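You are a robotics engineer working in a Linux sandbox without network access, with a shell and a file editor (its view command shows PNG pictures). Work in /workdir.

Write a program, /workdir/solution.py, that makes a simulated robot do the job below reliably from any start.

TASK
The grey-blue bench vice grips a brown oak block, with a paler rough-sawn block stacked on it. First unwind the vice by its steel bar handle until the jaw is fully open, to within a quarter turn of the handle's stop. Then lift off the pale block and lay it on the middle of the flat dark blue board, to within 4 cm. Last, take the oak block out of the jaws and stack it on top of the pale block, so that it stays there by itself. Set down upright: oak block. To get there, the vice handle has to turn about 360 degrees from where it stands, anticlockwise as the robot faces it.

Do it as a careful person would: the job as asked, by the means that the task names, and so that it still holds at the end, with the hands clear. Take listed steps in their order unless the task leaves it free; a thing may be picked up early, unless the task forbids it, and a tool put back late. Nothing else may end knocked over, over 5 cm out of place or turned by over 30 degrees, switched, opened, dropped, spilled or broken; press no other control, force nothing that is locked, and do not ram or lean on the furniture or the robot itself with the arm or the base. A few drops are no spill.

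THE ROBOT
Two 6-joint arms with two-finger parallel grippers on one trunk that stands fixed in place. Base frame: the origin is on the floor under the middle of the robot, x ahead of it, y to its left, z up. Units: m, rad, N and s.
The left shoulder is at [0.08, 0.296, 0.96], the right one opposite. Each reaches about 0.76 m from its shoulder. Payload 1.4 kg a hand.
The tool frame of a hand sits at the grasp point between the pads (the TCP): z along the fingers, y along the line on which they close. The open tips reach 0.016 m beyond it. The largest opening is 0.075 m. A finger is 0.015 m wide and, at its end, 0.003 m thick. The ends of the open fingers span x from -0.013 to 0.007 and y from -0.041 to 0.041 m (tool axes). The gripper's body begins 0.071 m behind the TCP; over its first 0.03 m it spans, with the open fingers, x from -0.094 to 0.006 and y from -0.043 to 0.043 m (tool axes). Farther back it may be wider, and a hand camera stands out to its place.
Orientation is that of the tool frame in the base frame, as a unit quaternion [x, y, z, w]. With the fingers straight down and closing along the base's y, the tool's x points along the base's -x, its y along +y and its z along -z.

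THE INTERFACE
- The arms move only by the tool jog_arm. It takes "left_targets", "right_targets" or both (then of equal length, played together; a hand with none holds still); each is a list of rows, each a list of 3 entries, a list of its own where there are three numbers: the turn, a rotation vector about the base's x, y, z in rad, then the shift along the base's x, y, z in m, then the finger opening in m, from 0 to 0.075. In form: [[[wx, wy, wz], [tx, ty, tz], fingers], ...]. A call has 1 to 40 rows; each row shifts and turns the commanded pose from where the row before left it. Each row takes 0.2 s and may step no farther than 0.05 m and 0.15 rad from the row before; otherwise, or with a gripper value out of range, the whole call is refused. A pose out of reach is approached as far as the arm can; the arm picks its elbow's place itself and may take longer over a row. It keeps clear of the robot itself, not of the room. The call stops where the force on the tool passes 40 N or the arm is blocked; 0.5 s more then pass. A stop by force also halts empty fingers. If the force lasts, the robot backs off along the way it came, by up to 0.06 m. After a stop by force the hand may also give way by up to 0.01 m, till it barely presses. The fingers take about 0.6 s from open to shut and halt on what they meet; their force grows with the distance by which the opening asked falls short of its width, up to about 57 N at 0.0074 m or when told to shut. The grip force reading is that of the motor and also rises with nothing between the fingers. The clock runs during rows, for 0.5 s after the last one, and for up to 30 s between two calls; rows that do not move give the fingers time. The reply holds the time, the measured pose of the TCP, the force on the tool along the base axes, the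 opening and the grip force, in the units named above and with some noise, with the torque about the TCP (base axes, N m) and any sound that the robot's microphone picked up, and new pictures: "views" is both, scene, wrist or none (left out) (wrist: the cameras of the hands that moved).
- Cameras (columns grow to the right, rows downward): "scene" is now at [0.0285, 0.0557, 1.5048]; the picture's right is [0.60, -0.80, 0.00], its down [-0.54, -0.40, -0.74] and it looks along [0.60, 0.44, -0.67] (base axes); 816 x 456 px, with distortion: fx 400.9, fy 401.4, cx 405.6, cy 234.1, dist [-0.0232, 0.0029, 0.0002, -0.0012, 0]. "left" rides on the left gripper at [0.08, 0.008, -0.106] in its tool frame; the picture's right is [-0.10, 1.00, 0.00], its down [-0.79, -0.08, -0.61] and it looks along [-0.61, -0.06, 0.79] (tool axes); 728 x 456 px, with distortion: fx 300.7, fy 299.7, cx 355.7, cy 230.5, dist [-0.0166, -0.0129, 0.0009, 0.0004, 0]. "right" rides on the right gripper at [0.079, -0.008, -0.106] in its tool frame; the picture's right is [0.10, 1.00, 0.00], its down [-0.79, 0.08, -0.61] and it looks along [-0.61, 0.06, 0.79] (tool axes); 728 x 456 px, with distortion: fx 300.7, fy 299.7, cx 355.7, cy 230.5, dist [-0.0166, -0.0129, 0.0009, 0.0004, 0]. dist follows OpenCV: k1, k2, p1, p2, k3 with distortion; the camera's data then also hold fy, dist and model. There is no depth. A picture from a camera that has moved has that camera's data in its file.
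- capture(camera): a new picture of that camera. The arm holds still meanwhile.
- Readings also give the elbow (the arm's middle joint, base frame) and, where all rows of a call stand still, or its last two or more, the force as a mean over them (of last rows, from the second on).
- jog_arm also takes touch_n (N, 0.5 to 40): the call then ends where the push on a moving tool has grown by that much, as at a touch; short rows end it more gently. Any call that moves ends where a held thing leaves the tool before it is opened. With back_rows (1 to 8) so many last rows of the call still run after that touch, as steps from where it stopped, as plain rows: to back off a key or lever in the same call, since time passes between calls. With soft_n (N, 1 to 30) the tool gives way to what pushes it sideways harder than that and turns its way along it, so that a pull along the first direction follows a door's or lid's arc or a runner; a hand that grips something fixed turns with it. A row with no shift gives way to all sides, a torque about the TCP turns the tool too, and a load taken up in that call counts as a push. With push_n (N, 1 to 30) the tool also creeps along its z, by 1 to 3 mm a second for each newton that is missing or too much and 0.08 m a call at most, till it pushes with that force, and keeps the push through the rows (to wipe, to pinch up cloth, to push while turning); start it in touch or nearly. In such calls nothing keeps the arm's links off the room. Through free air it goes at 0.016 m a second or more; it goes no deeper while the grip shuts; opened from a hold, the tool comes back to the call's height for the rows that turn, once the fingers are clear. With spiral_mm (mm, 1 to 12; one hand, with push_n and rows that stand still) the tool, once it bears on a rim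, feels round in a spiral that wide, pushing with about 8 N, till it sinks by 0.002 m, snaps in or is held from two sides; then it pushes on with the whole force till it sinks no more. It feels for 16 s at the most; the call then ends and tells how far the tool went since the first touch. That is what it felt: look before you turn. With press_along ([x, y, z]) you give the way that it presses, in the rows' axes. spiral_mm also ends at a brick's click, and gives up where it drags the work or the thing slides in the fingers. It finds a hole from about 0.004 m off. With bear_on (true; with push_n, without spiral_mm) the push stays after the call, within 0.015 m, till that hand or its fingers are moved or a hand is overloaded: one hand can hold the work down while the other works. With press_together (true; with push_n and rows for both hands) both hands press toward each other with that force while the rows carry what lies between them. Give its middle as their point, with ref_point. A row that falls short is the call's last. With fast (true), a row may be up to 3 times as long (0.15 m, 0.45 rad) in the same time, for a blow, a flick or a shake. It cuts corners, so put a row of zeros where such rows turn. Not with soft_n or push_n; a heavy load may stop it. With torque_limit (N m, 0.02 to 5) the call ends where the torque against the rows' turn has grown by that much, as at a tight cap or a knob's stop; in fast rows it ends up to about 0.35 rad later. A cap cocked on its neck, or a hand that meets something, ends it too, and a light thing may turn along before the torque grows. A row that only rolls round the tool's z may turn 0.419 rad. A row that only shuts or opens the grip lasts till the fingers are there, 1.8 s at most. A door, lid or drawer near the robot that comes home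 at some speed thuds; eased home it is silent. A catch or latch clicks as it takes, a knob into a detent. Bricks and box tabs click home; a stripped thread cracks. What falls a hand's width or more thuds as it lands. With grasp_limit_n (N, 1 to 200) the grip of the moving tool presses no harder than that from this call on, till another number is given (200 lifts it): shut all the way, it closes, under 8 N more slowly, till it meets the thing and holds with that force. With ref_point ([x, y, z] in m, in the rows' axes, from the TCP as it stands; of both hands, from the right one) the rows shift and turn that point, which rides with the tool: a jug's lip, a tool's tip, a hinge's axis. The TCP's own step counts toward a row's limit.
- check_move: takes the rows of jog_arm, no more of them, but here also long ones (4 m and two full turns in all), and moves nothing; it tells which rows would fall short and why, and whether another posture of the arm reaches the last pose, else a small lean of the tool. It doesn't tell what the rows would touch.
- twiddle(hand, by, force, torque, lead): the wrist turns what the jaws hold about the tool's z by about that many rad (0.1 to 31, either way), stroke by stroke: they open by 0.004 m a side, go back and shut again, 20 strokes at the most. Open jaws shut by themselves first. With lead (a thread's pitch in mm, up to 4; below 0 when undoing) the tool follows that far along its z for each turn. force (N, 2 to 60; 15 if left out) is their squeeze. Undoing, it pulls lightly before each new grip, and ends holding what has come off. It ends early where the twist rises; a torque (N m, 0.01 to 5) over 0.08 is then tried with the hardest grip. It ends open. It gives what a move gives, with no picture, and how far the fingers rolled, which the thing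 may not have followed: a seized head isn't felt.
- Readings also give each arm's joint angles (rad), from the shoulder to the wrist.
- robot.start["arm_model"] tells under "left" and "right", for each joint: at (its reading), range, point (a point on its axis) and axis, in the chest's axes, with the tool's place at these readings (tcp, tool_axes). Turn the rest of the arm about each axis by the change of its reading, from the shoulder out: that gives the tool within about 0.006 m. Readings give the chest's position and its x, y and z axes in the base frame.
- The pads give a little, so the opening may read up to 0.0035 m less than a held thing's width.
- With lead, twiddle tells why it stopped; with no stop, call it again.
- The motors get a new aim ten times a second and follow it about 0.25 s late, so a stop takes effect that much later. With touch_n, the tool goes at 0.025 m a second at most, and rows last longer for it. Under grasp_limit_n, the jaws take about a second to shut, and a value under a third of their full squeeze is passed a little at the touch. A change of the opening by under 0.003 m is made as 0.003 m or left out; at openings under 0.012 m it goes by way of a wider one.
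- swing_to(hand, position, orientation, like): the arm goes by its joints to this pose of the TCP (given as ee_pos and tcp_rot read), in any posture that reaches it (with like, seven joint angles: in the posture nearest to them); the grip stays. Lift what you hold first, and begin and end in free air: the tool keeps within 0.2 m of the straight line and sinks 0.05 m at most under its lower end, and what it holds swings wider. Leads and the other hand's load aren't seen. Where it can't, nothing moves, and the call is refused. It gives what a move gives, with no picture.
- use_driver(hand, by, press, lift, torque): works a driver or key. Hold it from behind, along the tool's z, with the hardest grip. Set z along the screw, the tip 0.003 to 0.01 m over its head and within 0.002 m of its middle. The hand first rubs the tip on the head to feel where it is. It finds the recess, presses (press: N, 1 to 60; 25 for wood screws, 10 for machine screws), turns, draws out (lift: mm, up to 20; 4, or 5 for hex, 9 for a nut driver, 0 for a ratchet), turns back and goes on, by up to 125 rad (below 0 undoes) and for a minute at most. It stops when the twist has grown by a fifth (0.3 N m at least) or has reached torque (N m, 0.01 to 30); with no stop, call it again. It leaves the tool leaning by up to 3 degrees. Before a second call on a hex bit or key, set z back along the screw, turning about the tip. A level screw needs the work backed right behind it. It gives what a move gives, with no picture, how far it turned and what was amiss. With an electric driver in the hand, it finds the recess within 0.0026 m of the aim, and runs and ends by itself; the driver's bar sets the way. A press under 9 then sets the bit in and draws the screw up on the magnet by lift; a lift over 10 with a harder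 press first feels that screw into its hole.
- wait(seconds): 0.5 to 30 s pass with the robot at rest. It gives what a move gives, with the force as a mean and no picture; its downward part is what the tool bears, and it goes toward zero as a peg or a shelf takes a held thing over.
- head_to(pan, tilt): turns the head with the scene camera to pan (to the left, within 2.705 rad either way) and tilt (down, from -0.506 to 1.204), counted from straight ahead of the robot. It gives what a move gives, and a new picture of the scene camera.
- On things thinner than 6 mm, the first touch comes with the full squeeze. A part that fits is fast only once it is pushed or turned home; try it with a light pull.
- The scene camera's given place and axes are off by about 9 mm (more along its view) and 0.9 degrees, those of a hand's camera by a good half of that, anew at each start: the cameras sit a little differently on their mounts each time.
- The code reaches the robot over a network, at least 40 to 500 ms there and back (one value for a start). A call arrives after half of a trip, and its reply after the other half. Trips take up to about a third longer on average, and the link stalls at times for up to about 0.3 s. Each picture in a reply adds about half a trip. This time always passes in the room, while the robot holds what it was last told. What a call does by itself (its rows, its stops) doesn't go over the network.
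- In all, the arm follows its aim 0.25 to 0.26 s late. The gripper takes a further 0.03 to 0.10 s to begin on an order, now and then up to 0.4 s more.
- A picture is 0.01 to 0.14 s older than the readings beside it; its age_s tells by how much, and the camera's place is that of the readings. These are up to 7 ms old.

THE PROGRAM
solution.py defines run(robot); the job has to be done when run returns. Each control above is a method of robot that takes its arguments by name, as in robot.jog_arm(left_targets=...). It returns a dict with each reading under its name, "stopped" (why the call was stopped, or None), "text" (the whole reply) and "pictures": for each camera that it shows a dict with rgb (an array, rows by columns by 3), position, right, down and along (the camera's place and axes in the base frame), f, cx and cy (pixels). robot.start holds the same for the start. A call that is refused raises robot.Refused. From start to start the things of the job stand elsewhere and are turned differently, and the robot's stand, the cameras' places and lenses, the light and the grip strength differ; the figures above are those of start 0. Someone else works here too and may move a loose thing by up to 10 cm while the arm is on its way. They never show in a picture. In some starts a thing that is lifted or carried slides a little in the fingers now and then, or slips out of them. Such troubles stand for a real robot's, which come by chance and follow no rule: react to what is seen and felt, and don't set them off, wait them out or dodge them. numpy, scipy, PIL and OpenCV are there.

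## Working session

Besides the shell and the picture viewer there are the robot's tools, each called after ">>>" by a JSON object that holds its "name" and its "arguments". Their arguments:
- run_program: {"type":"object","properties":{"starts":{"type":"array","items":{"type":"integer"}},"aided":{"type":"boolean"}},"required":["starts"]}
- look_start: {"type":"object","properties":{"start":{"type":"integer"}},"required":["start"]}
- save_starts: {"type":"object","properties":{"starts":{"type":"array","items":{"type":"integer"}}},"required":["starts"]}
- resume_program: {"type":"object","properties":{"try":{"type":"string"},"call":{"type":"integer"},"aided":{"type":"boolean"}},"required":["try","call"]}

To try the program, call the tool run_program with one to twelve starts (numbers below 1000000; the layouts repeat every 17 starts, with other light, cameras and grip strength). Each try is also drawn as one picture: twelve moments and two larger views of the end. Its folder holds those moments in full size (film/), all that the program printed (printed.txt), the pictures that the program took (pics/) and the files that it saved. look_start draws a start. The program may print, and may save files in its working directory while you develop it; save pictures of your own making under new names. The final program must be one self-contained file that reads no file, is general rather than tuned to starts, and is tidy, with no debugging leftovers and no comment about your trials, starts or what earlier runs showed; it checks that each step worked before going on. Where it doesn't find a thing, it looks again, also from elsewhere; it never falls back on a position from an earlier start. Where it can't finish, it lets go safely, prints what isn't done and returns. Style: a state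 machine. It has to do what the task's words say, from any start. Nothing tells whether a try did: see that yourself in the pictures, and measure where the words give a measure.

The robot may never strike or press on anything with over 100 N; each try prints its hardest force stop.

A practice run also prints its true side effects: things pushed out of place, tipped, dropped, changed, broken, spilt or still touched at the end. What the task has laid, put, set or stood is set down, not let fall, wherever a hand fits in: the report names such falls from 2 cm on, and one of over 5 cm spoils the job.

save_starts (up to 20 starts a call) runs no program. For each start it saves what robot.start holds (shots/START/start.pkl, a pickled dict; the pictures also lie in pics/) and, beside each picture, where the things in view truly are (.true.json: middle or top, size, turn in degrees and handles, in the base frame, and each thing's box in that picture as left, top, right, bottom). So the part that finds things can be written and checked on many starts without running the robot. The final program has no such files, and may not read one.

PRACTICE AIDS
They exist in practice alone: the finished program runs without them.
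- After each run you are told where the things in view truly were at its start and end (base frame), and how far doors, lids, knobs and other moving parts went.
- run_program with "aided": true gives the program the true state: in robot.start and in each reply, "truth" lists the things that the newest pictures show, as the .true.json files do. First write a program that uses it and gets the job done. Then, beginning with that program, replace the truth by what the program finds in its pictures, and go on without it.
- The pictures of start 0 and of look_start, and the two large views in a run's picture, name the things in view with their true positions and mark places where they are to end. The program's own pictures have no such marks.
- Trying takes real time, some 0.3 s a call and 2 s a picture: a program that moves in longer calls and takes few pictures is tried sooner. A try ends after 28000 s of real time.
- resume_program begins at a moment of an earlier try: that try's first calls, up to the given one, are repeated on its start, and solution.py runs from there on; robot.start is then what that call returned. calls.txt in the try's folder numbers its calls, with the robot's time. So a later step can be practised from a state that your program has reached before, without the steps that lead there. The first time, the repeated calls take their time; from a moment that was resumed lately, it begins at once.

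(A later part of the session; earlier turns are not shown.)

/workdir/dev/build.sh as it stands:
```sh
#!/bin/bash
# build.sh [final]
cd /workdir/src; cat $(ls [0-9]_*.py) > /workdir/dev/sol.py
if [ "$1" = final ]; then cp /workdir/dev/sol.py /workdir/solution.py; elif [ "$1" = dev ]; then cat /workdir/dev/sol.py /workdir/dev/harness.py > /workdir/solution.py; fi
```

```bash
cd /workdir && cat src/5_*.py src/6_*.py
```

```text
# ---------------------------------------------------------------- driving the arms

STIFFNESS = np.array([80.0, 80.0, 80.0, 10.0, 10.0, 10.0])
PARKED = {"left": np.array([1.1, -0.35, 1.35, 0.9, 0.0, 0.0]), "right": np.array([-0.4, -0.35, 1.35, 0.9, 0.0, 0.0])}


class Trouble(Exception):
    """A step did not work."""


class Link:
    """The robot and its latest readings."""

    def __init__(self, robot):
        self.robot, self.readings = robot, dict(robot.start)

    def call(self, control, **arguments):
        try:
            reply = getattr(self.robot, control)(**arguments)
        except self.robot.Refused as refusal:
            raise Trouble(f"{control} was refused: {refusal}") from refusal
        self.readings.update(reply)
        return reply

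    def tool(self, side):
        return pose(self.readings[f"{side}_ee_pos"], Rotation.from_quat(self.readings[f"{side}_tcp_rot"]).as_matrix())

    def width(self, side):
        return self.readings[f"{side}_width"]

    def view(self, camera, picture=None):
        picture = picture or self.call("capture", camera=camera)["pictures"][camera]
        if camera != "scene":
            return View(picture, hand_outlines(self.tool(camera), self.width(camera), 0.004))
        screens = []
        for side in ARM_BASE:
            screens += hand_outlines(self.tool(side), self.width(side), 0.008)
            screens += [solid.corners(0.01) for solid in arm_solids(side, self.tool(side))]
        return View(picture, screens)


class Arm:
    """One arm, driven by poses among the things as they are seen.

    bias is how far its readings lie from that, trim makes up for friction, and the soft joints are braced
    against the weight that the hand bears at load_point.
    """

    def __init__(self, link, side):
        self.link, self.side = link, side
        self.bias, self.trim = np.zeros(6), np.zeros(6)
        self.opening, self.weight, self.load_point = OPEN, 0.0, np.zeros(3)
        self.anchor()

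    @property
    def tool(self):
        return nudged(self.link.tool(self.side), -self.bias)

    @property
    def width(self):
        return self.link.width(self.side)

    def joints(self, aims):
        return backward(self.side, nudged(aims, self.bias))

    def at_joints(self, q):
        return nudged(forward(self.side, q)[0], -self.bias)

    def anchor(self):
        """After a stop the robot counts its rows from where the hand is."""
        self.command, self.aim, self.trim = self.link.tool(self.side), self.tool, np.zeros(6)

    def rebias(self, bias):
        self.aim, self.bias = nudged(nudged(self.aim, self.bias), -bias), bias

    def commands(self, aims, weights):
        q = backward(self.side, nudged(aims, self.bias + self.trim))[0]
        height = lambda angles: apply(forward(self.side, angles)[0], [self.load_point])[..., 0, 2]
        lever = (height(q[:, None] + 1e-4 * np.eye(6)) - height(q)[:, None]) / 1e-4
        return forward(self.side, np.clip(q + weights[:, None] * lever / STIFFNESS, JOINT_LOW, JOINT_HIGH))[0]

    def follow(self, aims, opening=None, weight=None, **limits):
        """Run through these poses; returns why the robot stopped short, or None."""
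        aims = np.asarray(aims)
        weights = np.linspace(self.weight, self.weight if weight is None else weight, len(aims) + 1)[1:]
        self.aim, self.weight, self.opening = aims[-1], weights[-1], self.opening if opening is None else opening
        commands = polyline([self.command, *self.commands(aims, weights)], 0.045, 0.14)
        for part in np.array_split(commands, -(-len(commands) // 40)):
            steps = [step_between(first, second) for first, second in zip([self.command, *part], part)]
            rows = [[step[3:].tolist(), step[:3].tolist(), self.opening] for step in steps]
            reply = self.link.call("jog_arm", **{f"{self.side}_targets": rows}, **limits)
            self.command = part[-1]
            if reply["stopped"] or "out of reach" in reply["text"]:
                self.anchor()
                return reply["stopped"] or "out of reach"
        return None

    def run(self, aims, **changes):
        stopped = self.follow(aims, **changes)
        if stopped:
            raise Trouble(f"the {self.side} arm stopped: {stopped}")

    def move(self, aim, step=0.015, **changes):
        self.run(line(self.aim, aim, step, 5 * step), **changes)

    def hold(self, rows=1, **changes):
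        self.run([self.aim] * rows, **changes)

    def settle(self, tolerance=0.003):
        """Trim the command until the readings agree with the aim."""
        for _ in range(4):
            error = step_between(self.tool, self.aim)
            if np.linalg.norm(error[:3]) < tolerance and np.linalg.norm(error[3:]) < rad(2):
                return
            most = np.repeat([0.025, rad(4)], 3)
            self.trim = np.clip(self.trim + 0.8 * error, -most, most)
            self.hold(2)

    def grips(self, width):
        return abs(self.width - width) < 0.006


# ---------------------------------------------------------------- planning grips and ways

AMPLE = 0.02
LIFT = 0.03
PULL_OUT = 0.028


def arm_balls(arm, tools, width):
    """Centres and radii of the spheres of the hand, and of those of the links, at these tool poses."""
    hand, frames = hand_balls(width), forward(arm.side, arm.joints(tools)[0])[1]
    links = np.concatenate([apply(frame, balls[:, :3]) for frame, balls in zip(frames, LINK_BALLS)], -2)
    return (apply(tools, hand[:, :3]), hand[:, 3]), (links, np.concatenate(LINK_BALLS)[:, 3])


def gaps(points, solids):
    return np.min([solid.distance(points) for solid in solids], 0)


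def ease(arm, tools, width, obstacles, leeway=0.0):
    """The lesser (m, up to AMPLE) of the arm's spare reach and its gap to the obstacles at each tool pose.

    The nearer to the fingertips, the better the hand's place is known, and the more a gap counts.
    """
    result = np.minimum(arm.joints(tools)[1] + leeway, AMPLE)
    within = np.flatnonzero(result > 0)
    counts = np.interp(hand_balls(width)[:, 2], (-0.1, -0.05, -0.005), (1.0, 2.0, 4.0))
    for some in np.array_split(within, 1 + len(within) // 2000):
        (hand, hand_radii), (links, link_radii) = arm_balls(arm, tools[some], width)
        room, middles = (gaps(links, obstacles) - link_radii).min(1), hand.mean(1)
        for solid in obstacles:
            near = solid.distance(middles) < 0.17
            room[near] = np.minimum(room[near], ((solid.distance(hand[near]) - hand_radii) * counts).min(1))
        result[some] = np.minimum(result[some], room)
    return result


def free_way(arm, goal, obstacles):
    """Poses that take the empty hand to the goal by its joints, round the obstacles."""
    ends = np.array([arm.joints(arm.aim)[0], arm.joints(goal)[0]])

    def curves(bends, count):
        t = np.linspace(0, 1, count)[:, None]
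        bow = 6.75 * t * (1 - t) * ((1 - t) * bends[:, None, :6] + t * bends[:, None, 6:])
        return np.clip(ends[0] + t * (ends[1] - ends[0]) + bow, JOINT_LOW, JOINT_HIGH)

    def judge(bends, count=28):
        tools = arm.at_joints(curves(bends, count))
        (hand, hand_radii), (links, link_radii) = arm_balls(arm, tools, arm.opening)
        centres = np.concatenate([hand, links], -2)
        room = gaps(centres, obstacles) - np.r_[hand_radii, link_radii]
        wanted = np.minimum(0.04, np.min([room[:, [k]] + 0.25 * np.linalg.norm(centres - centres[:, [k]], axis=-1)
                                          for k in (0, -1)], 0))
        lack = np.maximum(wanted - room, 0).max(-1)
        length = np.linalg.norm(np.diff(centres, axis=1), axis=-1).sum(1).mean(-1)
        return lack.max(1), 30 * lack.max(1) + 30 * lack.mean(1) + length + 0.05 * np.linalg.norm(bends, axis=1)

    random, crowd = np.random.default_rng(0), np.zeros((1, 12))
    for size in (0.4, 0.3, 0.2, 0.15, 0.1, 0.1, 0.05, 0.05) if judge(crowd)[0][0] > 0.004 else ():
        children = crowd[random.integers(len(crowd), size=60)]
        crowd = np.concatenate([crowd, children + size * random.normal(size=(60, 12)) * random.random((60, 1))])
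        crowd = crowd[np.argsort(judge(crowd)[1])[:6]]
    if judge(crowd[:1], 80)[0][0] > 0.03:
        raise Trouble(f"there is no free way for the {arm.side} arm")
    tools = arm.at_joints(curves(crowd[:1], 200)[0])
    return paced(tools, 0.035, 0.13)


def paced(poses, step, turn):
    """Poses along a finely sampled way, at most about a step or a turn apart and closer near its ends."""
    cost = np.maximum(np.linalg.norm(np.diff(place_of(poses), axis=0), axis=1) / step,
                      np.linalg.norm(spin_between(poses[:-1], poses[1:]), axis=1) / turn)
    run = np.r_[0.0, np.cumsum(cost)]
    t = np.linspace(0, 1, 3 + int(1.25 * run[-1]))[1:]
    return poses[np.minimum(np.searchsorted(run, run[-1] * (t - 0.25 * np.sin(2 * np.pi * t) / (2 * np.pi))), len(cost))]


@dataclass
class Grips:
    """Tool poses in a block's frame, the poses from which the hand comes to them, and how poorly they hold."""
    tools: np.ndarray
    standoffs: np.ndarray
    costs: np.ndarray


def end_grips(name):
    """Grips across a block's width from its -x end, nearer or farther from its middle, flat or steep."""
    heights = {"pale": (0.004, 0.011), "oak": (0.004, 0.018)}[name]
    depths = {"pale": (0.0, 0.025, 0.045, 0.056, 0.064, 0.072), "oak": (0.0, 0.03, 0.053, 0.065)}[name]
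    depth, height, pitch = grid(depths, heights, rad(np.r_[0:50:5, 50:81:10])).T
    tools = pose(np.c_[-depth, 0 * depth, height], pointing(0.0, pitch))
    hand = hand_balls(OPEN)
    fits = (SHAPES[name].distance(apply(tools, hand[:, :3])) - hand[:, 3]).min(1) > 0.008
    backs = tools[:, None] @ pose(grid([0.0], [0.0], -np.arange(0.05, 0.15, 0.005)))
    clear = SHAPES[name].distance(apply(backs, [(0.007, 0, 0.016)])[..., 0, :]) > 0.028
    costs = WEIGHTS[name] * (0.03 * depth + 0.2 * np.maximum(depth - 0.055, 0)) + 0.1 * height + 0.004 * abs(pitch - 0.8)
    return Grips(tools[fits], backs[np.arange(len(tools)), clear.argmax(1)][fits], costs[fits])


GRIPS = {name: end_grips(name) for name in WEIGHTS}


def access(arm, world, name, places, rise=LIFT):
    """The ease of taking or leaving a block at each of these places with each of its grips."""
    grips, obstacles = GRIPS[name], world.obstacles(name)
    tools, standoffs = places[:, None] @ grips.tools, places[:, None] @ grips.standoffs
    stages = ((tools, 0.0), (shifted(tools, rise * UP), 0.003), (standoffs, 0.02),
              (shifted(tools, place_of(standoffs - tools) / 2), 0.015))
    result = np.minimum(np.min([arm.joints(stage)[1] + leeway for stage, leeway in stages], 0), AMPLE)
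    for stage, leeway in stages:
        left = result > 0
        result[left] = np.minimum(result[left], ease(arm, stage[left], OPEN, obstacles, leeway))
    return result


def worth(eases):
    """What an ease is worth: 0 when it is ample, ever less as it shrinks, and -1 when it is gone."""
    return np.where(eases > 0.001, 0.4 * AMPLE * (1 - (AMPLE + 0.002) / (np.abs(eases) + 0.002)), -1.0)


def outline(name):
    half = SHAPES[name].half
    return grid(np.linspace(-1, 1, 9), (-1, 1), (-1, 1)) * half


def both_ways(places):
    return np.concatenate([places, places @ flat((0, 0, 0), np.pi)])


def either_way(worths):
    """For places listed both ways round, the better worth of each pair."""
    return np.tile(worths.reshape(2, -1).max(0), 2)


def goals(world, name, purpose):
    """Places for a block on the board, on the pale block or aside, and what each falls short of the ideal."""
    height = SHAPES[name].half[2]
    if purpose == "lay":
        yaw, short = grid(rad(np.arange(0, 180, 6)), (0.0, 0.01, -0.01, 0.02, -0.02, 0.027, -0.027)).T
        middle = place_of(world.places["board"]) + (SHAPES["board"].half[2] + height) * UP
        places, costs = flat(middle, yaw) @ pose(np.outer(short, (1, 0, 0))), 0.3 * np.abs(short)
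    elif purpose == "stack":
        skew, short = grid(rad([0, 6, -6, 12, -12]), (0.0, 0.01, -0.01, 0.02, -0.02, 0.03, -0.03)).T
        seats = flat(np.outer(short, (1, 0, 0)) + (SHAPES["pale"].half[2] + height) * UP, skew)
        places, costs = world.places["pale"] @ seats, 0.25 * np.abs(short) + 0.02 * np.abs(skew)
    else:
        depths = (-0.04, -0.02, 0.0, 0.02, 0.05, 0.09, 0.13, 0.18)
        u, v, yaw = grid(depths, np.arange(-0.21, 0.33, 0.03), rad(np.arange(0, 180, 15))).T
        places = flat(np.c_[u, v, 0 * u + height], yaw)
        places = world.vice @ places[apply(places, outline(name))[..., 0].min(1) > BENCH_EDGE - 0.012]
        corners = apply(places, outline(name))
        room = np.minimum(gaps(corners, world.solids(name, "board") + moved(OFF_LIMITS, world.vice)),
                          gaps(corners, [world.solid("board")]) + 0.015).min(1)
        travel = np.linalg.norm(place_of(places - world.places[name]), axis=1)
        places, costs = places[room > 0.025], (0.1 * np.maximum(0.07 - room, 0) + 0.01 * travel)[room > 0.025]
    return both_ways(places), np.tile(costs, 2)


@dataclass
class Move:
    """An arm takes a block from start to goal with one of its grips; held is the tool's pose in the block's frame."""
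    name: str
    arm: Arm
    start: np.ndarray
    grip: int
    goal: np.ndarray
    purpose: str

    def __post_init__(self):
        self.held, self.standoff = GRIPS[self.name].tools[self.grip], GRIPS[self.name].standoffs[self.grip]


def starts(world, name):
    """Where a block is to be gripped, and how high it must rise; from the jaws it is first drawn part way out."""
    if not world.in_jaws(name):
        return both_ways(world.places[name][None]), LIFT
    middle = world.vice @ shifted(SEATS[name], (-jaw_travel(world.turned) / 2, 0, 0))
    return both_ways(middle[None]) @ pose((-PULL_OUT, 0, 0)), 0.055


def best_moves(world, arms, name, places):
    """For each of these places the worth of the best move of a block there, and its arm, start and grip."""
    froms, rise = starts(world, name)
    table = []
    for arm in arms:
        taking = worth(access(arm, world, name, froms, rise)) - GRIPS[name].costs
        leaving = worth(access(arm, world, name, places)) if taking.max() > -0.5 else np.full((len(places), 1), -1.0)
        table.append(taking[None] + leaving[:, None])
    table = np.stack(table, 1)
    choice = np.unravel_index(table.reshape(len(places), -1).argmax(1), table.shape[1:])
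    return table.max((1, 2, 3)), [(arms[a], froms[s], g) for a, s, g in zip(*choice)]


def stacking_worth(world, arms, places):
    """How well the oak block could be stacked on the pale block, were that at each of these places."""
    seats = places @ pose((0, 0, SHAPES["pale"].half[2] + SHAPES["oak"].half[2]))
    later = World(world.vice)
    later.turned, later.places = world.turned, {name: world.places[name] for name in ("oak", "board")}
    shifts = (0.0, 0.015, -0.015, 0.03, -0.03)
    worths = [best_moves(later, arms, "oak", seats @ pose((shift, 0, 0)))[0] - 0.25 * abs(shift) for shift in shifts]
    return np.maximum(either_way(np.max(worths, 0)), -0.15)


def onward_worth(world, arm, name, spots, places, costs):
    """For each spot the worth of the arm's best move of a block from there to one of the places."""
    leaving = (worth(access(arm, world, name, places)) - costs[:, None]).max(0)
    if leaving.max() < -0.5:
        return np.full(len(spots), -1.0)
    return either_way((worth(access(arm, world, name, spots)) - GRIPS[name].costs + leaving).max(1))


def priced_goals(world, arms, name, purpose):
    places, costs = goals(world, name, purpose)
    if purpose == "lay":
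        costs = costs - stacking_worth(world, arms, places)
    return places, costs - costs.min()


def plan_move(world, arms, name, purpose):
    """The next move of a block toward its goal: straight there, or to a spot on the bench for a better grip."""
    places, costs = priced_goals(world, arms, name, purpose)
    worths, choices = best_moves(world, arms, name, places)
    options = list(zip(worths - costs, choices, places, [purpose] * len(places)))
    if purpose != "aside" and (worths - costs).max() < -0.01:
        spots, crowding = goals(world, name, "aside")
        worths, choices = best_moves(world, arms, name, spots)
        onward = np.max([onward_worth(world, arm, name, spots, places, costs) for arm in arms], 0)
        on_bench = world.places[name][2, 3] < world.vice[2, 3] + SHAPES[name].half[2] + 0.03
        onward = onward if on_bench else np.maximum(onward, -0.2)
        options += zip(worths - crowding + onward - 0.005, choices, spots, ["aside"] * len(spots))
    best, best_worth = None, -0.5
    for merit, (arm, start, grip), goal, aim in sorted(options, key=lambda option: -option[0])[:25]:
        if merit > best_worth:
            move = Move(name, arm, start, grip, goal, aim)
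            merit += carrying_way(world, move, shifted(start, LIFT * UP))[0] / 2
            if merit > best_worth + 0.001:
                best, best_worth = move, merit
    return best


def new_goal(world, arms, move):
    """Give a block that is in the hand the best goal that its grip allows, or else a spot aside."""
    for purpose in (move.purpose, "aside"):
        places, costs = priced_goals(world, arms, move.name, purpose)
        worths = worth(access(move.arm, world, move.name, places)[:, move.grip]) - costs
        if worths.max() > -0.5:
            move.goal, move.purpose = places[worths.argmax()], purpose
            return
    raise Trouble(f"there is no place within reach for the {move.name} block")


def carrying_way(world, move, start):
    """The worth of the best way, low and clear of things, for a held block to just over its goal, and its corners."""
    hover, obstacles = shifted(move.goal, LIFT * UP), world.obstacles(move.name)
    back = -unit((start @ move.held)[:3, 2] * (1, 1, 0))
    best_worth, best = -2.0, None
    for rise, draw, share in product((0.0, 0.02, 0.04, 0.06), (0.0, 0.04, 0.08, 0.12), (0.0, 0.35, 0.7, 1.0)):
        out = shifted(start, rise * UP + draw * back)
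        over = nudged(out, share * step_between(out, hover) * (1, 1, 0, 1, 1, 1))
        over[2, 3] = max(over[2, 3], hover[2, 3])
        blocks = polyline([start, out, over, hover], 0.015, 0.08)
        away = np.min([np.linalg.norm(place_of(blocks - end), axis=1) for end in (start, hover)], 0)
        room = gaps(apply(blocks, outline(move.name)), obstacles).min(1) + np.maximum(0.02 - 0.15 * away, 0)
        easy = np.minimum(ease(move.arm, blocks @ move.held, BLOCK_WIDTH, obstacles, 0.008), 0.75 * room).min()
        merit = worth(easy) - 0.04 * rise - 0.01 * draw - 0.001 * share
        if merit > best_worth:
            best_worth, best = merit, [start, out, over, hover]
    return best_worth, best
```

```bash
cd /workdir && cat src/7_*.py dev/harness.py dev/common.py dev/plans.py /tmp/fv.py; cat dev/viz.py dev/sheet.py
```

```text
# ---------------------------------------------------------------- the job

EXPECTED_TURN = rad(360)
WRIST_ROLL = rad(105)
SUPPORTS = {"lay": "board", "stack": "pale"}
MOST_STEPS, MOST_TROUBLES = 70, 10


class State(Enum):
    SURVEY = auto()
    UNWIND = auto()
    ASSESS = auto()
    PICK = auto()
    CARRY = auto()
    PLACE = auto()
    RECOVER = auto()
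    GIVE_UP = auto()
    END = auto()


class Job:
    """The state machine. Each state checks its own result and names the next state, or raises Trouble."""

    def __init__(self, robot):
        self.link = Link(robot)
        self.arms = [Arm(self.link, side) for side in ARM_BASE]
        self.world = self.move = self.busy = None
        self.undone = ["unwind the vice", "lay the pale block on the board", "stack the oak block on it"]
        self.troubles = []

    def run(self):
        state = State.SURVEY
        for step in range(MOST_STEPS + 1):
            if step == MOST_STEPS or len(self.troubles) >= MOST_TROUBLES:
                state = State.GIVE_UP
            state = self.step(state)
            if state is State.END:
                break

    def step(self, state):
        try:
            return getattr(self, state.name.lower())()
        except Trouble as trouble:
            self.troubles.append(str(trouble))
            print(f"{state.name.lower()}: {trouble}")
            return State.RECOVER if self.world else State.GIVE_UP

    # ------------------------------------------------------------ states

    def survey(self):
        """Find the vice, take the arms out of the view and look at the bench."""
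        vice = find_vice(self.link.view("scene", self.link.readings["pictures"]["scene"]))
        for pan in (0.0, 0.7, -0.7, 0.3):
            if vice is None:
                vice = find_vice(self.look(pan, 0.75))
        if vice is None:
            raise Trouble("the vice is not to be seen")
        self.world = World(vice)
        self.park()
        view = self.face_bench()
        self.world.refit_vice(view)
        self.world.locate(view, "board")
        return State.UNWIND

    def unwind(self):
        """One stroke of the handle by its hub; strokes follow each other until the stop is felt."""
        world = self.world
        arm = self.busy = max(self.arms, key=lambda arm: self.stroke_ease(arm))
        self.travel(arm, self.hub_grip(self.first_roll(), 0.05))
        self.take_bearings(arm)
        roll = self.first_roll()
        arm.move(self.hub_grip(roll, 0.03))
        arm.settle()
        arm.move(self.hub_grip(roll), 0.01)
        arm.settle()
        arm.hold(opening=0.0)
        if not arm.grips(HUB_WIDTH):
            raise Trouble("the fingers missed the handle's hub")
        before = self.roll_of(arm)
        rolls = np.linspace(roll, -WRIST_ROLL, 2 + int((roll + WRIST_ROLL) / 0.1))[1:]
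        stopped = arm.follow([self.hub_grip(to, jaw_travel(roll - to)) for to in rolls], torque_limit=1.0)
        turned = before - self.roll_of(arm)
        world.turned, world.slant = world.turned + turned, world.slant + turned
        self.let_go(arm, 0.05)
        if stopped and world.turned < EXPECTED_TURN - rad(60):
            raise Trouble(f"the handle stuck after {np.degrees(world.turned):.0f} degrees: {stopped}")
        world.unwound = bool(stopped)
        return State.ASSESS if world.unwound else State.UNWIND

    def assess(self):
        """With the hands out of the view, see where everything is and choose the next move."""
        world = self.world
        self.park()
        view = self.link.view("scene")
        for name in ("board", "oak", "pale"):
            self.find(name, view)
        laid = world.rests_on("pale", "board") and np.linalg.norm(world.offset("pale", "board")[:2]) < 0.03
        stacked = world.rests_on("oak", "pale")
        self.undone = ["lay the pale block on the board"] * (not laid) + ["stack the oak block on it"] * (not stacked)
        if not self.undone:
            print("The vice is open, the pale block lies on the board and the oak block stands on it.")
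            return State.END
        name, purpose = ("oak", "stack") if laid else ("oak", "aside") if stacked else ("pale", "lay")
        self.move = plan_move(world, self.arms, name, purpose)
        if self.move is None:
            raise Trouble(f"no grip on the {name} block gets it to its place")
        return State.PICK

    def pick(self):
        """Go to the block, see that it is still there, grip it and lift it."""
        world, move = self.world, self.move
        arm = self.busy = move.arm
        self.travel(arm, move.start @ move.standoff)
        if not self.stayed(move.name, self.link.view("scene")):
            return State.ASSESS
        self.take_bearings(arm, move.name)
        seen = min(both_ways(world.places[move.name][None]), key=lambda way: np.abs(way - move.start).sum())
        pull = place_of(inverse(seen) @ move.start)[0] if world.in_jaws(move.name) else 0.0
        place = seen @ pose((pull, 0, 0))
        arm.move(place @ move.standoff)
        arm.settle()
        self.grip(arm, place @ move.held)
        if pull < -0.008:
            arm.move(move.start @ pose((pull, 0, 0)) @ move.held, 0.006)
            arm.settle()
            self.let_go(arm, 0.0)
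            place = move.start
            self.grip(arm, place @ move.held)
        arm.load_point = place_of(inverse(move.held))
        del world.places[move.name]
        arm.hold(4, weight=WEIGHTS[move.name])
        arm.move(shifted(arm.aim, LIFT * UP), 0.006)
        arm.settle(0.005)
        self.check_held()
        return State.CARRY

    def carry(self):
        """Take the block to just over its goal; if what it is to rest on has been moved, follow that."""
        world, move, arm = self.world, self.move, self.move.arm
        merit, corners = carrying_way(world, move, arm.aim @ inverse(move.held))
        if merit < -0.5:
            raise Trouble(f"there is no free way for the {move.name} block")
        arm.run(paced(polyline([arm.aim, *(corner @ move.held for corner in corners)], 0.002, 0.01), 0.016, 0.07))
        arm.settle()
        self.check_held()
        view = self.link.view("scene")
        self.see_held(view)
        support = SUPPORTS.get(move.purpose)
        if support and not self.stayed(support, view):
            self.find(support, view)
            new_goal(world, self.arms, move)
            return State.CARRY
        return State.PLACE

    def place(self):
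        """Line the block up over its goal, set it down, see that it is there and let go."""
        world, move, arm = self.world, self.move, self.move.arm
        tolerance = {"stack": (0.015, 0.006), "lay": (0.012, 0.012), "aside": (0.1, 0.1)}[move.purpose]
        for last in (False, False, True):
            arm.move(shifted(move.goal, LIFT * UP) @ move.held, 0.008)
            arm.settle()
            self.check_held()
            arm.move(move.goal @ move.held, 0.005)
            self.set_down(arm)
            self.see_held(self.link.view("scene"), resting=True)
            miss = place_of(inverse(move.goal) @ world.places[move.name])
            if last or (np.abs(miss[:2]) < tolerance).all():
                break
            arm.hold(4, weight=WEIGHTS[move.name])
            arm.move(shifted(arm.aim, 0.02 * UP), 0.006)
        self.let_go(arm, np.linalg.norm(place_of(move.standoff - GRIPS[move.name].tools[move.grip])))
        return State.ASSESS

    def recover(self):
        self.free_hand()
        return State.ASSESS if self.world.unwound else State.UNWIND

    def give_up(self):
        for action in (self.free_hand, self.park) if self.world else ():
            try:
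                action()
            except Trouble as trouble:
                print(f"give_up: {trouble}")
        print("Not done: " + "; ".join(self.undone) + ".")
        return State.END

    # ------------------------------------------------------------ looking

    def look(self, pan, tilt):
        reply = self.link.call("head_to", pan=float(pan), tilt=float(np.clip(tilt, 0.0, 1.2)))
        return self.link.view("scene", reply["pictures"]["scene"])

    def face_bench(self, aside=0.0):
        way = apply(self.world.vice, [(0.1, 0.1 + aside, 0.03)])[0] - (0.0, 0.0, 1.5)
        return self.look(np.arctan2(way[1], way[0]), np.arctan2(-way[2], np.hypot(way[0], way[1])))

    def find(self, name, view):
        if self.world.locate(view, name):
            return
        found = any(self.world.locate(self.face_bench(aside), name) for aside in (0.25, -0.25))
        self.face_bench()
        if not found:
            raise Trouble(f"the {name} piece is not to be seen")

    def stayed(self, name, view):
        before = self.world.places[name]
        there = self.world.recognise(view, name, [before])
        step, self.world.places[name] = step_between(before, self.world.places[name]), before
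        return there and np.linalg.norm(step[:3]) < 0.01 and abs(step[5]) < rad(6)

    def take_bearings(self, arm, name=None):
        """Learn from the hand's camera where the hand is among the things, and where exactly its target is."""
        world, view, read = self.world, self.link.view(arm.side), self.link.tool(arm.side)
        motion = read @ inverse(arm.tool)
        whole = fit(view, moved(world.solids(), motion), place_of(read), [0.01] * 3 + [0.05] * 3, (), (8, 4, 2))
        motion = whole.motion @ motion
        if whole.merit < 0.25:
            raise Trouble(f"the {arm.side} hand's camera does not show what is expected")
        if name:
            place, part = best_fit(view, [SHAPES[name]], [motion @ world.places[name]],
                                   (0.004, 0.004, 0.002, 0.01, 0.01, 0.03), moved(world.solids(name), motion), (4, 2))
            if part.merit < 0.25:
                raise Trouble(f"the {arm.side} hand's camera does not show the {name} block")
            world.places[name] = level(inverse(motion) @ place)
        else:
            error = world.slant_error(view, motion, rad(np.arange(-40, 41, 2)))
            world.turned, world.slant = world.turned + error * (world.turned > 0), world.slant + error
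        arm.rebias(step_between(inverse(motion) @ read, read))

    def see_held(self, view, resting=False):
        """Measure how the block lies in the hand."""
        world, move = self.world, self.move
        guess = move.arm.tool @ inverse(move.held)
        spread = (0.01, 0.01, 0.006, 0.04, 0.04, 0.05)
        if resting:
            guess, spread = flat((*place_of(guess)[:2], move.goal[2, 3]), heading(guess)), (0.008, 0.008, 0.002, 0.02, 0.02, 0.04)
        place, best = best_fit(view, [SHAPES[move.name]], [guess], spread, world.solids(move.name))
        world.places[move.name] = place if best.merit > 0.3 else guess
        move.held = inverse(world.places[move.name]) @ move.arm.tool

    # ------------------------------------------------------------ moving

    def travel(self, arm, goal):
        others = [solid for other in self.arms if other is not arm for solid in arm_solids(other.side, other.tool)]
        arm.trim = np.zeros(6)
        arm.run(free_way(arm, goal, self.world.obstacles() + others))

    def park(self):
        for arm in self.arms:
            if np.abs(arm.joints(arm.aim)[0] - PARKED[arm.side]).max() > 0.15:
                self.travel(arm, arm.at_joints(PARKED[arm.side]))
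        self.busy = None

    def hub_grip(self, roll, back=0.0):
        return self.world.hub() @ pose((-0.007 - back, 0, 0), pointing(0.0, 0.0, roll))

    def first_roll(self):
        """The roll at which the bar lies between the fingers, with as much as can be of the wrist's range ahead."""
        return WRIST_ROLL - (WRIST_ROLL - np.pi / 2 + self.world.slant) % np.pi

    def roll_of(self, arm):
        turn = turn_of(inverse(self.hub_grip(0.0)) @ arm.tool)
        return np.arctan2(turn[1, 0], turn[0, 0])

    def stroke_ease(self, arm):
        rolls = np.linspace(-WRIST_ROLL, WRIST_ROLL, 9)
        return arm.joints(np.array([self.hub_grip(roll, back) for roll in rolls for back in (0.0, 0.03)]))[1].min()

    def grip(self, arm, tool):
        arm.move(tool, 0.01)
        arm.settle()
        arm.hold(opening=0.0)
        if not arm.grips(BLOCK_WIDTH):
            raise Trouble(f"the fingers closed to {arm.width:.3f} m, not on the block")

    def check_held(self):
        if not self.move.arm.grips(BLOCK_WIDTH):
            raise Trouble(f"the {self.move.name} block has left the hand")

    def set_down(self, arm, tries=5):
        """Hand the weight over to what is below, and press lightly until the hand sinks no farther."""
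        arm.hold(5, weight=0.0)
        for _ in range(tries):
            height = arm.tool[2, 3]
            arm.move(shifted(arm.aim, -0.008 * UP), 0.004)
            if height - arm.tool[2, 3] < 0.003:
                return
        raise Trouble("nothing bears the block")

    def let_go(self, arm, back):
        """Take the strain out of the arm, open the fingers and draw them straight back."""
        arm.trim, arm.weight = np.zeros(6), 0.0
        arm.run([arm.tool] * 2)
        arm.hold(opening=OPEN)
        if back:
            arm.move(arm.aim @ pose((0, 0, -back)), 0.01)

    def free_hand(self):
        """Set down whatever the working hand still holds, and take the hand back."""
        arm, self.busy = self.busy, None
        if arm is None:
            return
        if arm.weight and arm.grips(BLOCK_WIDTH):
            self.set_down(arm, 25)
        self.let_go(arm, 0.05)


def run(robot):
    Job(robot).run()

# ================================================================ dev harness (not part of the solution)
import pickle as _pk, sys as _sys, time as _time, traceback as _tb, copy as _copy
np.set_printoptions(precision=4, suppress=True, linewidth=200)
_LOG = {"views": [], "fits": [], "calls": [], "states": []}
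_TRUE = {}
_NAMES = {"rough sawn block": "pale", "oak block": "oak", "door blank offcut": "board", "vice handle": "handle"}
_JOB = []
def _truth(rep):
    for x in rep.get("truth") or []:
        if x["name"] in _NAMES: _TRUE[_NAMES[x["name"]]] = x
def _tline():
    o = []
    for n in ("pale", "oak", "board"):
        if n in _TRUE: t = _TRUE[n]; o.append(f"{n}{t['centre']}y{t['yaw']:.0f}t{t['tilt']}")
    if "handle" in _TRUE: o.append(f"h{_TRUE['handle']['now']}")
    return " ".join(o)
_call0 = Link.call
def _call(self, control, **a):
    rep = _call0(self, control, **a); _truth(rep)
    chain = "/".join(f.name for f in _tb.extract_stack()[:-1] if f.name not in ("run", "step", "_step", "follow", "<module>", "_run0", "_view"))
    chain = "/".join(chain.split("/")[-3:])
    s = f"  #{len(_LOG['calls'])+1} {control} {chain}"
    if control == "jog_arm":
        side = "left" if "left_targets" in a else "right"; arm = [x for x in _JOB[0].arms if x.side == side][0]
        e = step_between(arm.aim, arm.tool); r = self.readings
        s += f" {side[0]} n={len(a[side+'_targets'])} t={r['time_s']} p={place_of(arm.tool)} e={(e[:3]*1000).round()} {np.degrees(e[3:]).round()} w={arm.width} g={r[side+'_grasp_force']} F={r[side+'_ft_force']} M={r[side+'_moment']} m={arm.joints(arm.aim)[1]*1000:.0f}"
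        ex = [l for l in rep["text"].split("\n") if not l.startswith(("left_", "right_", "chest", "head", "time_s", "left joints", "right joints"))]
        if ex or rep["stopped"]: s += f"\n      !! {rep['stopped']} {ex}"
    print(s)
    _LOG["calls"].append((control, a, {k: v for k, v in rep.items() if k != "pictures"}))
    return rep
Link.call = _call
_view0 = Link.view
def _view(self, camera, picture=None):
    picture = picture or self.call("capture", camera=camera)["pictures"][camera]
    v = _view0(self, camera, picture); v.id = len(_LOG["views"]); j = _JOB[0]
    _LOG["views"].append(dict(camera=camera, pic={k: x for k, x in picture.items() if k != "rgb"}, jpg=cv2.imencode(".png", picture["rgb"])[1],
        readings={k: x for k, x in self.readings.items() if k != "pictures"}, truth=_copy.deepcopy(_TRUE), call=len(_LOG["calls"]), state=_LOG["states"][-1],
        world=_copy.deepcopy(j.world.__dict__) if j.world else None, bias={a.side: a.bias.copy() for a in j.arms},
        move={k: (x.side if k == "arm" else _copy.deepcopy(x)) for k, x in j.move.__dict__.items()} if j.move else None))
    if _TRUE: print("      truth", _tline())
    return v
Link.view = _view
_fit0 = fit
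def fit(view, solids, pivot, spread, others=(), blurs=(4, 2, 1), **kw):
    f = _fit0(view, solids, pivot, spread, others, blurs, **kw)
    who = [x.name for x in _tb.extract_stack()[:-1] if x.name not in ("best_fit", "<listcomp>", "<genexpr>")][-1]
    T = f.motion @ solids[0].frame; s = f"      fit v{view.id} {who} "
    if len(solids) == 1:
        n = {"navy": "board"}.get(solids[0].colour, solids[0].colour)
        s += f"{n} {place_of(T)} y{np.degrees(heading(T)):.1f} t{np.degrees(tilt(T)):.1f}"
        if n in _TRUE: s += f" -true={((place_of(T) - _TRUE[n]['centre']) * 1000).round()}"
    d = np.r_[apply(f.motion, [pivot])[0] - pivot, spin_between(pose(), f.motion)]
    print(s + f" moved={(d[:3]*1000).round()} {np.degrees(d[3:]).round(1)} found={f.found:.2f} col={f.colour:.2f} n={f.edges} merit={f.merit:.2f}")
    _LOG["fits"].append(dict(view=view.id, who=who, solids=[x.__dict__ for x in solids], pivot=pivot, spread=spread, others=[x.__dict__ for x in others], blurs=blurs, result=f.__dict__))
    return f
_step0 = Job.step
def _step(self, state):
    if not _JOB: _JOB.append(self)
    _LOG["states"].append(state.name); t = _time.process_time()
    print("==", state.name)
    nxt = _step0(self, state); w = self.world
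    if w: print(f"   -> {nxt.name} cpu={_time.process_time()-t:.1f} turned={np.degrees(w.turned):.0f} slant={np.degrees(w.slant):.0f}", " ".join(f"{a.side[0]}bias={(a.bias[:3]*1000).round()}{np.degrees(a.bias[3:]).round(1)}" for a in self.arms))
    if nxt is State.PICK:
        m = self.move; g = m.held
        print(f"   MOVE {m.name} {m.arm.side} {m.purpose} d={-g[0,3]:.3f} h={g[2,3]:.3f} pitch={np.degrees(np.arcsin(-g[2,2])):.0f} goal={place_of(m.goal)} y{np.degrees(heading(m.goal)):.0f}")
    return nxt
Job.step = _step
_run0 = run
def run(robot):
    _truth(robot.start); _JOB.clear(); _TRUE.clear(); _truth(robot.start)
    for v in _LOG.values(): v.clear()
    try: _run0(robot)
    except Exception: _tb.print_exc(file=_sys.stdout)
    finally:
        _pk.dump(_LOG, open("log.pkl", "wb"))
        print("\n" * 12, "STATES", " ".join(s[:3] for s in _LOG["states"]), "| troubles:", _JOB[0].troubles, "| undone:", _JOB[0].undone)
import sys,time,json,pickle,os; sys.path.insert(0,'/workdir/dev')
from viz import Canvas,sheet
from lay import LAY
from sol import *
np.set_printoptions(precision=3,suppress=True,linewidth=200)
def tool_of(r,h): return pose(r[h+'_ee_pos'],Rotation.from_quat(r[h+'_tcp_rot']).as_matrix())
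def screens(r,cam):
    if cam!='scene': return hand_outlines(tool_of(r,cam),r[cam+'_width'],.003)
    return [c for h in ARM_BASE for c in hand_outlines(tool_of(r,h),r[h+'_width'],.008)+[s.corners(.01) for s in arm_solids(h,tool_of(r,h))]]
def start(i): return pickle.load(open(f'/workdir/shots/{i}/start.pkl','rb'))
def true_vice(i): L=LAY[i%17]; return flat(np.r_[L['oak'][:2],.9],L['yaw'])
import sys; sys.path.insert(0,'/workdir/dev')
from common import *
class R: pass
def setup(i):
    r=R(); r.start=start(i); link=Link(r); arms=[Arm(link,s) for s in ARM_BASE]
    L=LAY[i%17]; w=World(true_vice(i)); w.places['board']=flat(L['board'],L['byaw']); w.turned=2*np.pi
    return w,arms
def desc(w,m):
    g=m.grip; goal=inverse(w.vice)@m.goal; T=m.goal@g; S=m.start@g
    e0=ease(m.arm,np.array([S,m.start@m.standoff,shifted(S,LIFT*UP)]),OPEN,w.obstacles(m.name)); e1=ease(m.arm,np.array([T,m.goal@m.standoff,shifted(T,LIFT*UP)]),OPEN,w.obstacles(m.name))
    off=np.linalg.norm(place_of(m.goal-w.places['board' if m.purpose=='lay' else 'pale'])[:2]) if m.purpose!='aside' else 0
    return f"{m.name:4s} {m.arm.side:5s} {m.purpose:5s} d={abs(g[0,3]):.3f} h={g[2,3]:.3f} pitch={np.degrees(np.arcsin(-g[2,2])):.0f} goal uv={place_of(goal)[:2]} yaw={np.degrees(np.arctan2(T[1,2],T[0,2])):.0f} off={off:.3f} ease {(e0*1000).round()} {(e1*1000).round()}"
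if __name__=='__main__':
  for i in map(int,sys.argv[1:]):
    w,arms=setup(i); print('layout',i)
    for name,purpose in(('pale','lay'),('oak','stack')):
        for k in range(3):
            t=time.time(); m=plan_move(w,arms,name,purpose)
            if m is None: print('   NONE',name); break
            s=desc(w,m); t1=time.time()
            wo,P=carrying_way(w,m,shifted(m.start,LIFT*UP)); s+=f' way {wo*1000:.1f} z {np.array(P)[:,2,3]}'
            print('  ',s,f'{t1-t:.1f}s {time.time()-t1:.1f}s',flush=True); w.places[name]=m.goal
            if m.purpose!='aside': break
import sys; sys.path.insert(0,'/workdir/dev')
from plans import *
import sol
f0=sol.best_fit
def bf(*a,**k):
    r=f0(*a,**k); print(f'[{r[1].found:.2f} {r[1].colour:.2f} {r[1].edges} {r[1].merit:.2f}]',end=' '); return r
sol.best_fit=bf
for i in map(int,sys.argv[1:]):
    r=R(); r.start=start(i); link=Link(r); v=link.view('scene',r.start['pictures']['scene']); t=time.time()
    print(i,end=' '); V=find_vice(v); e=step_between(true_vice(i),V) if V is not None else np.zeros(6)
    print((e[:3]*1000).round(),np.degrees(e[5]).round(1),f'{time.time()-t:.1f}s',end=' ')
    w=World(V); w.refit_vice(v); e=step_between(true_vice(i),w.vice); print((e[:3]*1000).round(),np.degrees(e[5]).round(1),np.degrees(w.slant).round(),end=' ')
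    t=time.time(); ok=w.locate(v,'board'); print('board',ok and ((place_of(w.places['board'])-LAY[i%17]['board']-e[:3])*1000).round(),f'{time.time()-t:.1f}s',end=' ')
    arms=[Arm(link,s) for s in ARM_BASE]; t=time.time()
    for a in arms:
        P=free_way(a,a.at_joints(PARKED[a.side]),w.obstacles()); (h,hr),(l,lr)=arm_balls(a,P,OPEN); print(len(P),((gaps(h,w.obstacles())-hr).min()*1000).round(),end=' ')
    print(f'{time.time()-t:.1f}s',flush=True)
import numpy as np, cv2, pickle, json
from kin import *
def proj(c,P):
    P=np.asarray(P,float); d=P-c['position']
    z=d@c['along']; x=d@c['right']/z; y=d@c['down']/z
    k1,k2,p1,p2,k3=c['dist']; r=x*x+y*y; g=1+r*(k1+r*(k2+r*k3))
    return np.stack([c['f']*(x*g+2*p1*x*y+p2*(r+2*x*x))+c['cx'],c['fy']*(y*g+p1*(r+2*y*y)+2*p2*x*y)+c['cy']],-1)
def boxedges(lo,hi):
    E=[]
    for a in range(3):
        b,c=(a+1)%3,(a+2)%3
        for i in(lo[b],hi[b]):
            for j in(lo[c],hi[c]):
                p=np.zeros(3);q=np.zeros(3);p[a]=lo[a];q[a]=hi[a];p[b]=q[b]=i;p[c]=q[c]=j;E.append((p,q))
    return E
class Canvas:
    def __init__(s,c,roi=None,k=3):
        s.c=c; im=c['rgb']; 
        if roi is None: roi=(0,0,im.shape[1],im.shape[0])
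        s.roi=roi; s.k=k
        M=np.array([[k,0,-k*roi[0]+(k-1)/2],[0,k,-k*roi[1]+(k-1)/2]],float)
        s.M=M; s.im=cv2.warpAffine(im,M,(int((roi[2]-roi[0])*k),int((roi[3]-roi[1])*k)),flags=cv2.INTER_CUBIC)
    def px(s,u): return np.asarray(u)@s.M[:,:2].T+s.M[:,2]
    def edges(s,E,p=np.zeros(3),R=np.eye(3),col=(0,255,0)):
        for a,b in E:
            t=np.linspace(0,1,8)[:,None]; P=(np.array(a)*(1-t)+np.array(b)*t)@R.T+p
            if ((P-s.c['position'])@s.c['along']).min()<.02: continue
            cv2.polylines(s.im,[(s.px(proj(s.c,P))*16).astype(np.int32)],False,col,1,cv2.LINE_AA,4)
    def dots(s,U,col=(255,0,0),r=1):
        for u in s.px(U): cv2.circle(s.im,tuple((u*16).astype(int)),r*16,col,-1,cv2.LINE_AA,4)
def sheet(ims,cols,path='/tmp/z.png'):
    h=max(i.shape[0] for i in ims); w=max(i.shape[1] for i in ims); rows=-(-len(ims)//cols)
    W=np.zeros((h*rows,w*cols,3),np.uint8)
    for j,i in enumerate(ims): W[(j//cols)*h:(j//cols)*h+i.shape[0],(j%cols)*w:(j%cols)*w+i.shape[1]]=i
    cv2.imwrite(path,W[:,:,::-1])
import sys,cv2,numpy as np
fs=sys.argv[3:]; cols=int(sys.argv[1]); k=float(sys.argv[2])
ims=[cv2.resize(cv2.imread(f),None,fx=k,fy=k,interpolation=cv2.INTER_AREA) for f in fs]
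for f,i in zip(fs,ims): cv2.putText(i,'/'.join(f.split('/')[-3::2]),(3,12),0,.4,(0,255,255),1)
h=max(i.shape[0] for i in ims); w=max(i.shape[1] for i in ims); rows=-(-len(ims)//cols)
W=np.zeros((h*rows,w*cols,3),np.uint8)
for j,i in enumerate(ims): W[(j//cols)*h:(j//cols)*h+i.shape[0],(j%cols)*w:(j%cols)*w+i.shape[1]]=i
cv2.imwrite('/tmp/z.png',W)
```

View /workdir/start0/pics/000_scene.png

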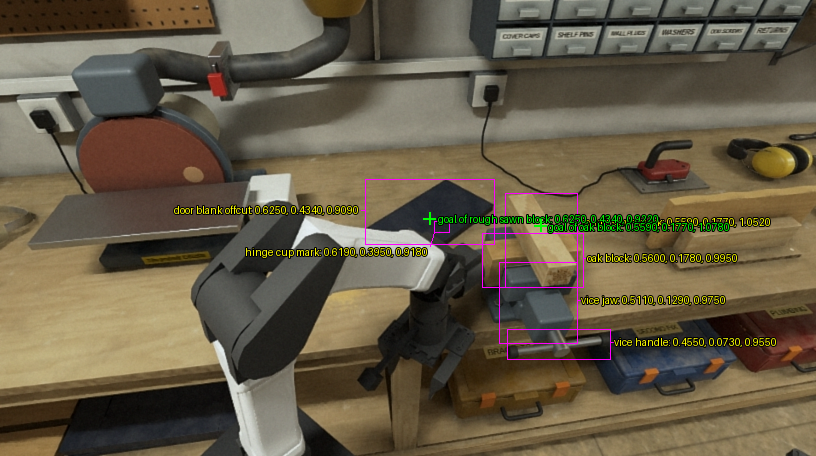

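```bash
cd /workdir && bash dev/build.sh dev && python dev/sheet.py 2 1 shots/17/pics/*scene.png shots/18/pics/*scene.png shots/19/pics/*scene.png shots/0/pics/*scene.png; ls shots/17 shots/17/pics; python /tmp/fv.py 18 19
```

```text
shots/17:
pics
start.pkl

shots/17/pics:
000_left.json
000_left.png
000_left.true.json
000_right.json
000_right.png
000_right.true.json
000_scene.json
000_scene.png
000_scene.true.json
18 [0.89 0.66 275 0.55] [0.87 0.66 274 0.54] [ 5. -6. -6.] 0.0 2.5s [  7.  -5. -10.] 0.9 0.0 [1.00 0.78 37 0.55] board [ 8.  7. -0.] 1.3s 25 6.0 17 185.0 1.4s
19 [0.88 0.66 267 0.55] [0.87 0.66 266 0.55] [15. 15. -8.] 0.5 2.7s [ 18.  14. -12.] 0.5 0.0 [0.45 0.29 76 0.11] board False 1.3s 22 30.0 17 186.0 1.2s
```

>>> {"name": "run_program", "arguments": {"starts": [0], "aided": true}}

```text
start 0: the program ran to its end; ended at 659 s after 191 calls; force stops 0; side effects: none; picture: runs/005_start0/film.png
truly, at the start (base frame, m): vice handle middle [0.455, 0.073, 0.955], turned to 360.2 degrees (shut 0.0, open 2000.0); rough sawn block middle [0.559, 0.177, 1.052], turned 135.0 degrees; door blank offcut middle [0.625, 0.434, 0.909], turned 172.0 degrees; oak block middle [0.56, 0.178, 0.995], turned 135.0 degrees; vice jaw middle [0.511, 0.129, 0.975], slid to 0.009 (shut 0.0, open 0.05); hinge cup mark middle [0.619, 0.395, 0.918], slid to 0.0 (shut 0.0, open 0.012)
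truly, at the end (base frame, m): vice handle middle [0.448, 0.066, 0.955], turned to 0.0 degrees (shut 0.0, open 2000.0); rough sawn block middle [0.367, 0.372, 0.922], turned 169.0 degrees; door blank offcut middle [0.625, 0.434, 0.909], turned 172.0 degrees; oak block middle [0.56, 0.178, 0.995], turned 135.0 degrees; sanding disc middle [0.261, 0.827, 1.07], turned to 0.0 degrees (shut 0.0, open 360.0); disc sander start button middle [0.365, 0.679, 0.955], slid to -0.0 (shut 0.0, open 0.003); disc sander stop button middle [0.39, 0.653, 0.955], slid to -0.0 (shut 0.0, open 0.003); extractor blast gate middle [0.453, 0.832, 1.2], slid to 0.0 (shut 0.0, open 0.085)
truly, parts that move: vice handle turns from 0 (shut) to 2000 (open) degrees: 360.2 at the start, -0 to 360.2 on the way, 0 at the end; vice jaw slides from 0 (shut) to 50 (open) mm: 9 at the start, -0 to 9 on the way, 0 at the end; hinge cup mark slides from 0 (shut) to 12 (open) mm: 0 at the start, 0 to 0 on the way, 0 at the end; sanding disc turns from 0 (shut) to 360 (open) degrees: 0 at the start, 0 to 0 on the way, 0 at the end; extractor blast gate slides from 0 (shut) to 85 (open) mm: 0 at the start, 0 to 0 on the way, 0 at the end; disc sander start button slides from 0 (shut) to 3 (open) mm: -0 at the start, -0 to -0 on the way, -0 at the end; disc sander stop button slides from 0 (shut) to 3 (open) mm: -0 at the start, -0 to -0 on the way, -0 at the end; chip extractor start button slides from 0 (shut) to 3 (open) mm: -0 at the start, -0 to -0 on the way, -0 at the end
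34, 0.909]y172t0 h0.0
      fit v70 recognise board [0.6292 0.4414 0.9047] y-8.3 t0.3 -true=[ 4.  7. -4.] moved=[-0.  0.  0.] [ 0.2 -0.2  0. ] found=0.98 col=0.70 n=154 merit=0.62
      fit v70 recognise oak [0.5595 0.1792 0.9947] y135.2 t0.6 -true=[-1.  1. -0.] moved=[ 0.  0. -0.] [ 0.6 -0.1  0. ] found=0.96 col=0.88 n=94 merit=0.72
      fit v70 recognise pale [0.3691 0.3763 0.9172] y79.7 t0.7 -true=[ 2.  4. -5.] moved=[0. 0. 0.] [ 0.6 -0.3 -0. ] found=0.77 col=0.65 n=110 merit=0.44
   -> PICK cpu=5.2 turned=361 slant=361 lbias=[0. 0. 0.][0. 0. 0.] rbias=[6. 6. 9.][-0.7 -1.   1.6]
   MOVE pale left lay d=0.000 h=0.004 pitch=45 goal=[0.6292 0.4414 0.9367] y0
== PICK
  #186 jog_arm _run_code/pick/travel l n=18 t=649.3 p=[0.3566 0.3115 0.9831] e=[-1. -2. -2.] [-1. -1. -0.] w=0.075 g=0.1 F=[-2.9, 2.0, -0.4] M=[-0.1, -0.01, -0.02] m=30
  #187 capture _run_module_as_main/_run_code/pick
      truth pale[0.367, 0.372, 0.922]y169t0 oak[0.56, 0.178, 0.995]y135t0 board[0.625, 0.434, 0.909]y172t0 h0.0
      fit v71 recognise pale [0.3695 0.3768 0.9173] y79.3 t0.1 -true=[ 3.  5. -5.] moved=[0. 0. 0.] [-0.  -0.  -0.3] found=0.69 col=0.48 n=26 merit=0.21
   -> ASSESS cpu=0.2 turned=361 slant=361 lbias=[0. 0. 0.][0. 0. 0.] rbias=[6. 6. 9.][-0.7 -1.   1.6]
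== GIVE_UP
  #188 jog_arm give_up/free_hand/let_go l n=2 t=651.1 p=[0.3554 0.3108 0.9797] e=[-1. -1. -3.] [0. 0. 0.] w=0.075 g=0.1 F=[1.4, -0.1, 1.0] M=[-0.05, 0.06, -0.04] m=33
  #189 jog_arm free_hand/let_go/hold l n=1 t=652.1 p=[0.3554 0.3108 0.9796] e=[-1. -1. -3.] [0. 0. 0.] w=0.075 g=0.0 F=[1.8, 0.2, 1.5] M=[0.05, 0.05, -0.03] m=33
  #190 jog_arm free_hand/let_go/move l n=6 t=654.1 p=[0.3548 0.2736 1.0123] e=[ 5. -3. -6.] [-0. -3.  0.] w=0.075 g=0.0 F=[-3.5, 2.8, -2.3] M=[0.02, -0.02, 0.0] m=-6
  #191 jog_arm give_up/park/travel l n=18 t=658.5 p=[0.201  0.5797 1.2581] e=[ -3.  -2. -13.] [-1.  0. -0.] w=0.075 g=0.1 F=[1.5, -1.4, -2.0] M=[-0.05, 0.03, 0.05] m=77
Not done: lay the pale block on the board; stack the oak block on it.
   -> END cpu=0.0 turned=361 slant=361 lbias=[0. 0. 0.][0. 0. 0.] rbias=[6. 6. 9.][-0.7 -1.   1.6]












 STATES SUR UNW UNW UNW ASS PIC CAR PLA ASS PIC ASS PIC ASS PIC ASS PIC ASS PIC ASS PIC ASS PIC ASS PIC ASS PIC ASS PIC ASS PIC ASS PIC ASS PIC ASS PIC ASS PIC ASS PIC ASS PIC ASS PIC ASS PIC ASS PIC ASS PIC ASS PIC ASS PIC ASS PIC ASS PIC ASS PIC ASS PIC ASS PIC ASS PIC ASS PIC ASS PIC GIV | troubles: [] | undone: ['lay the pale block on the board', 'stack the oak block on it']
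```

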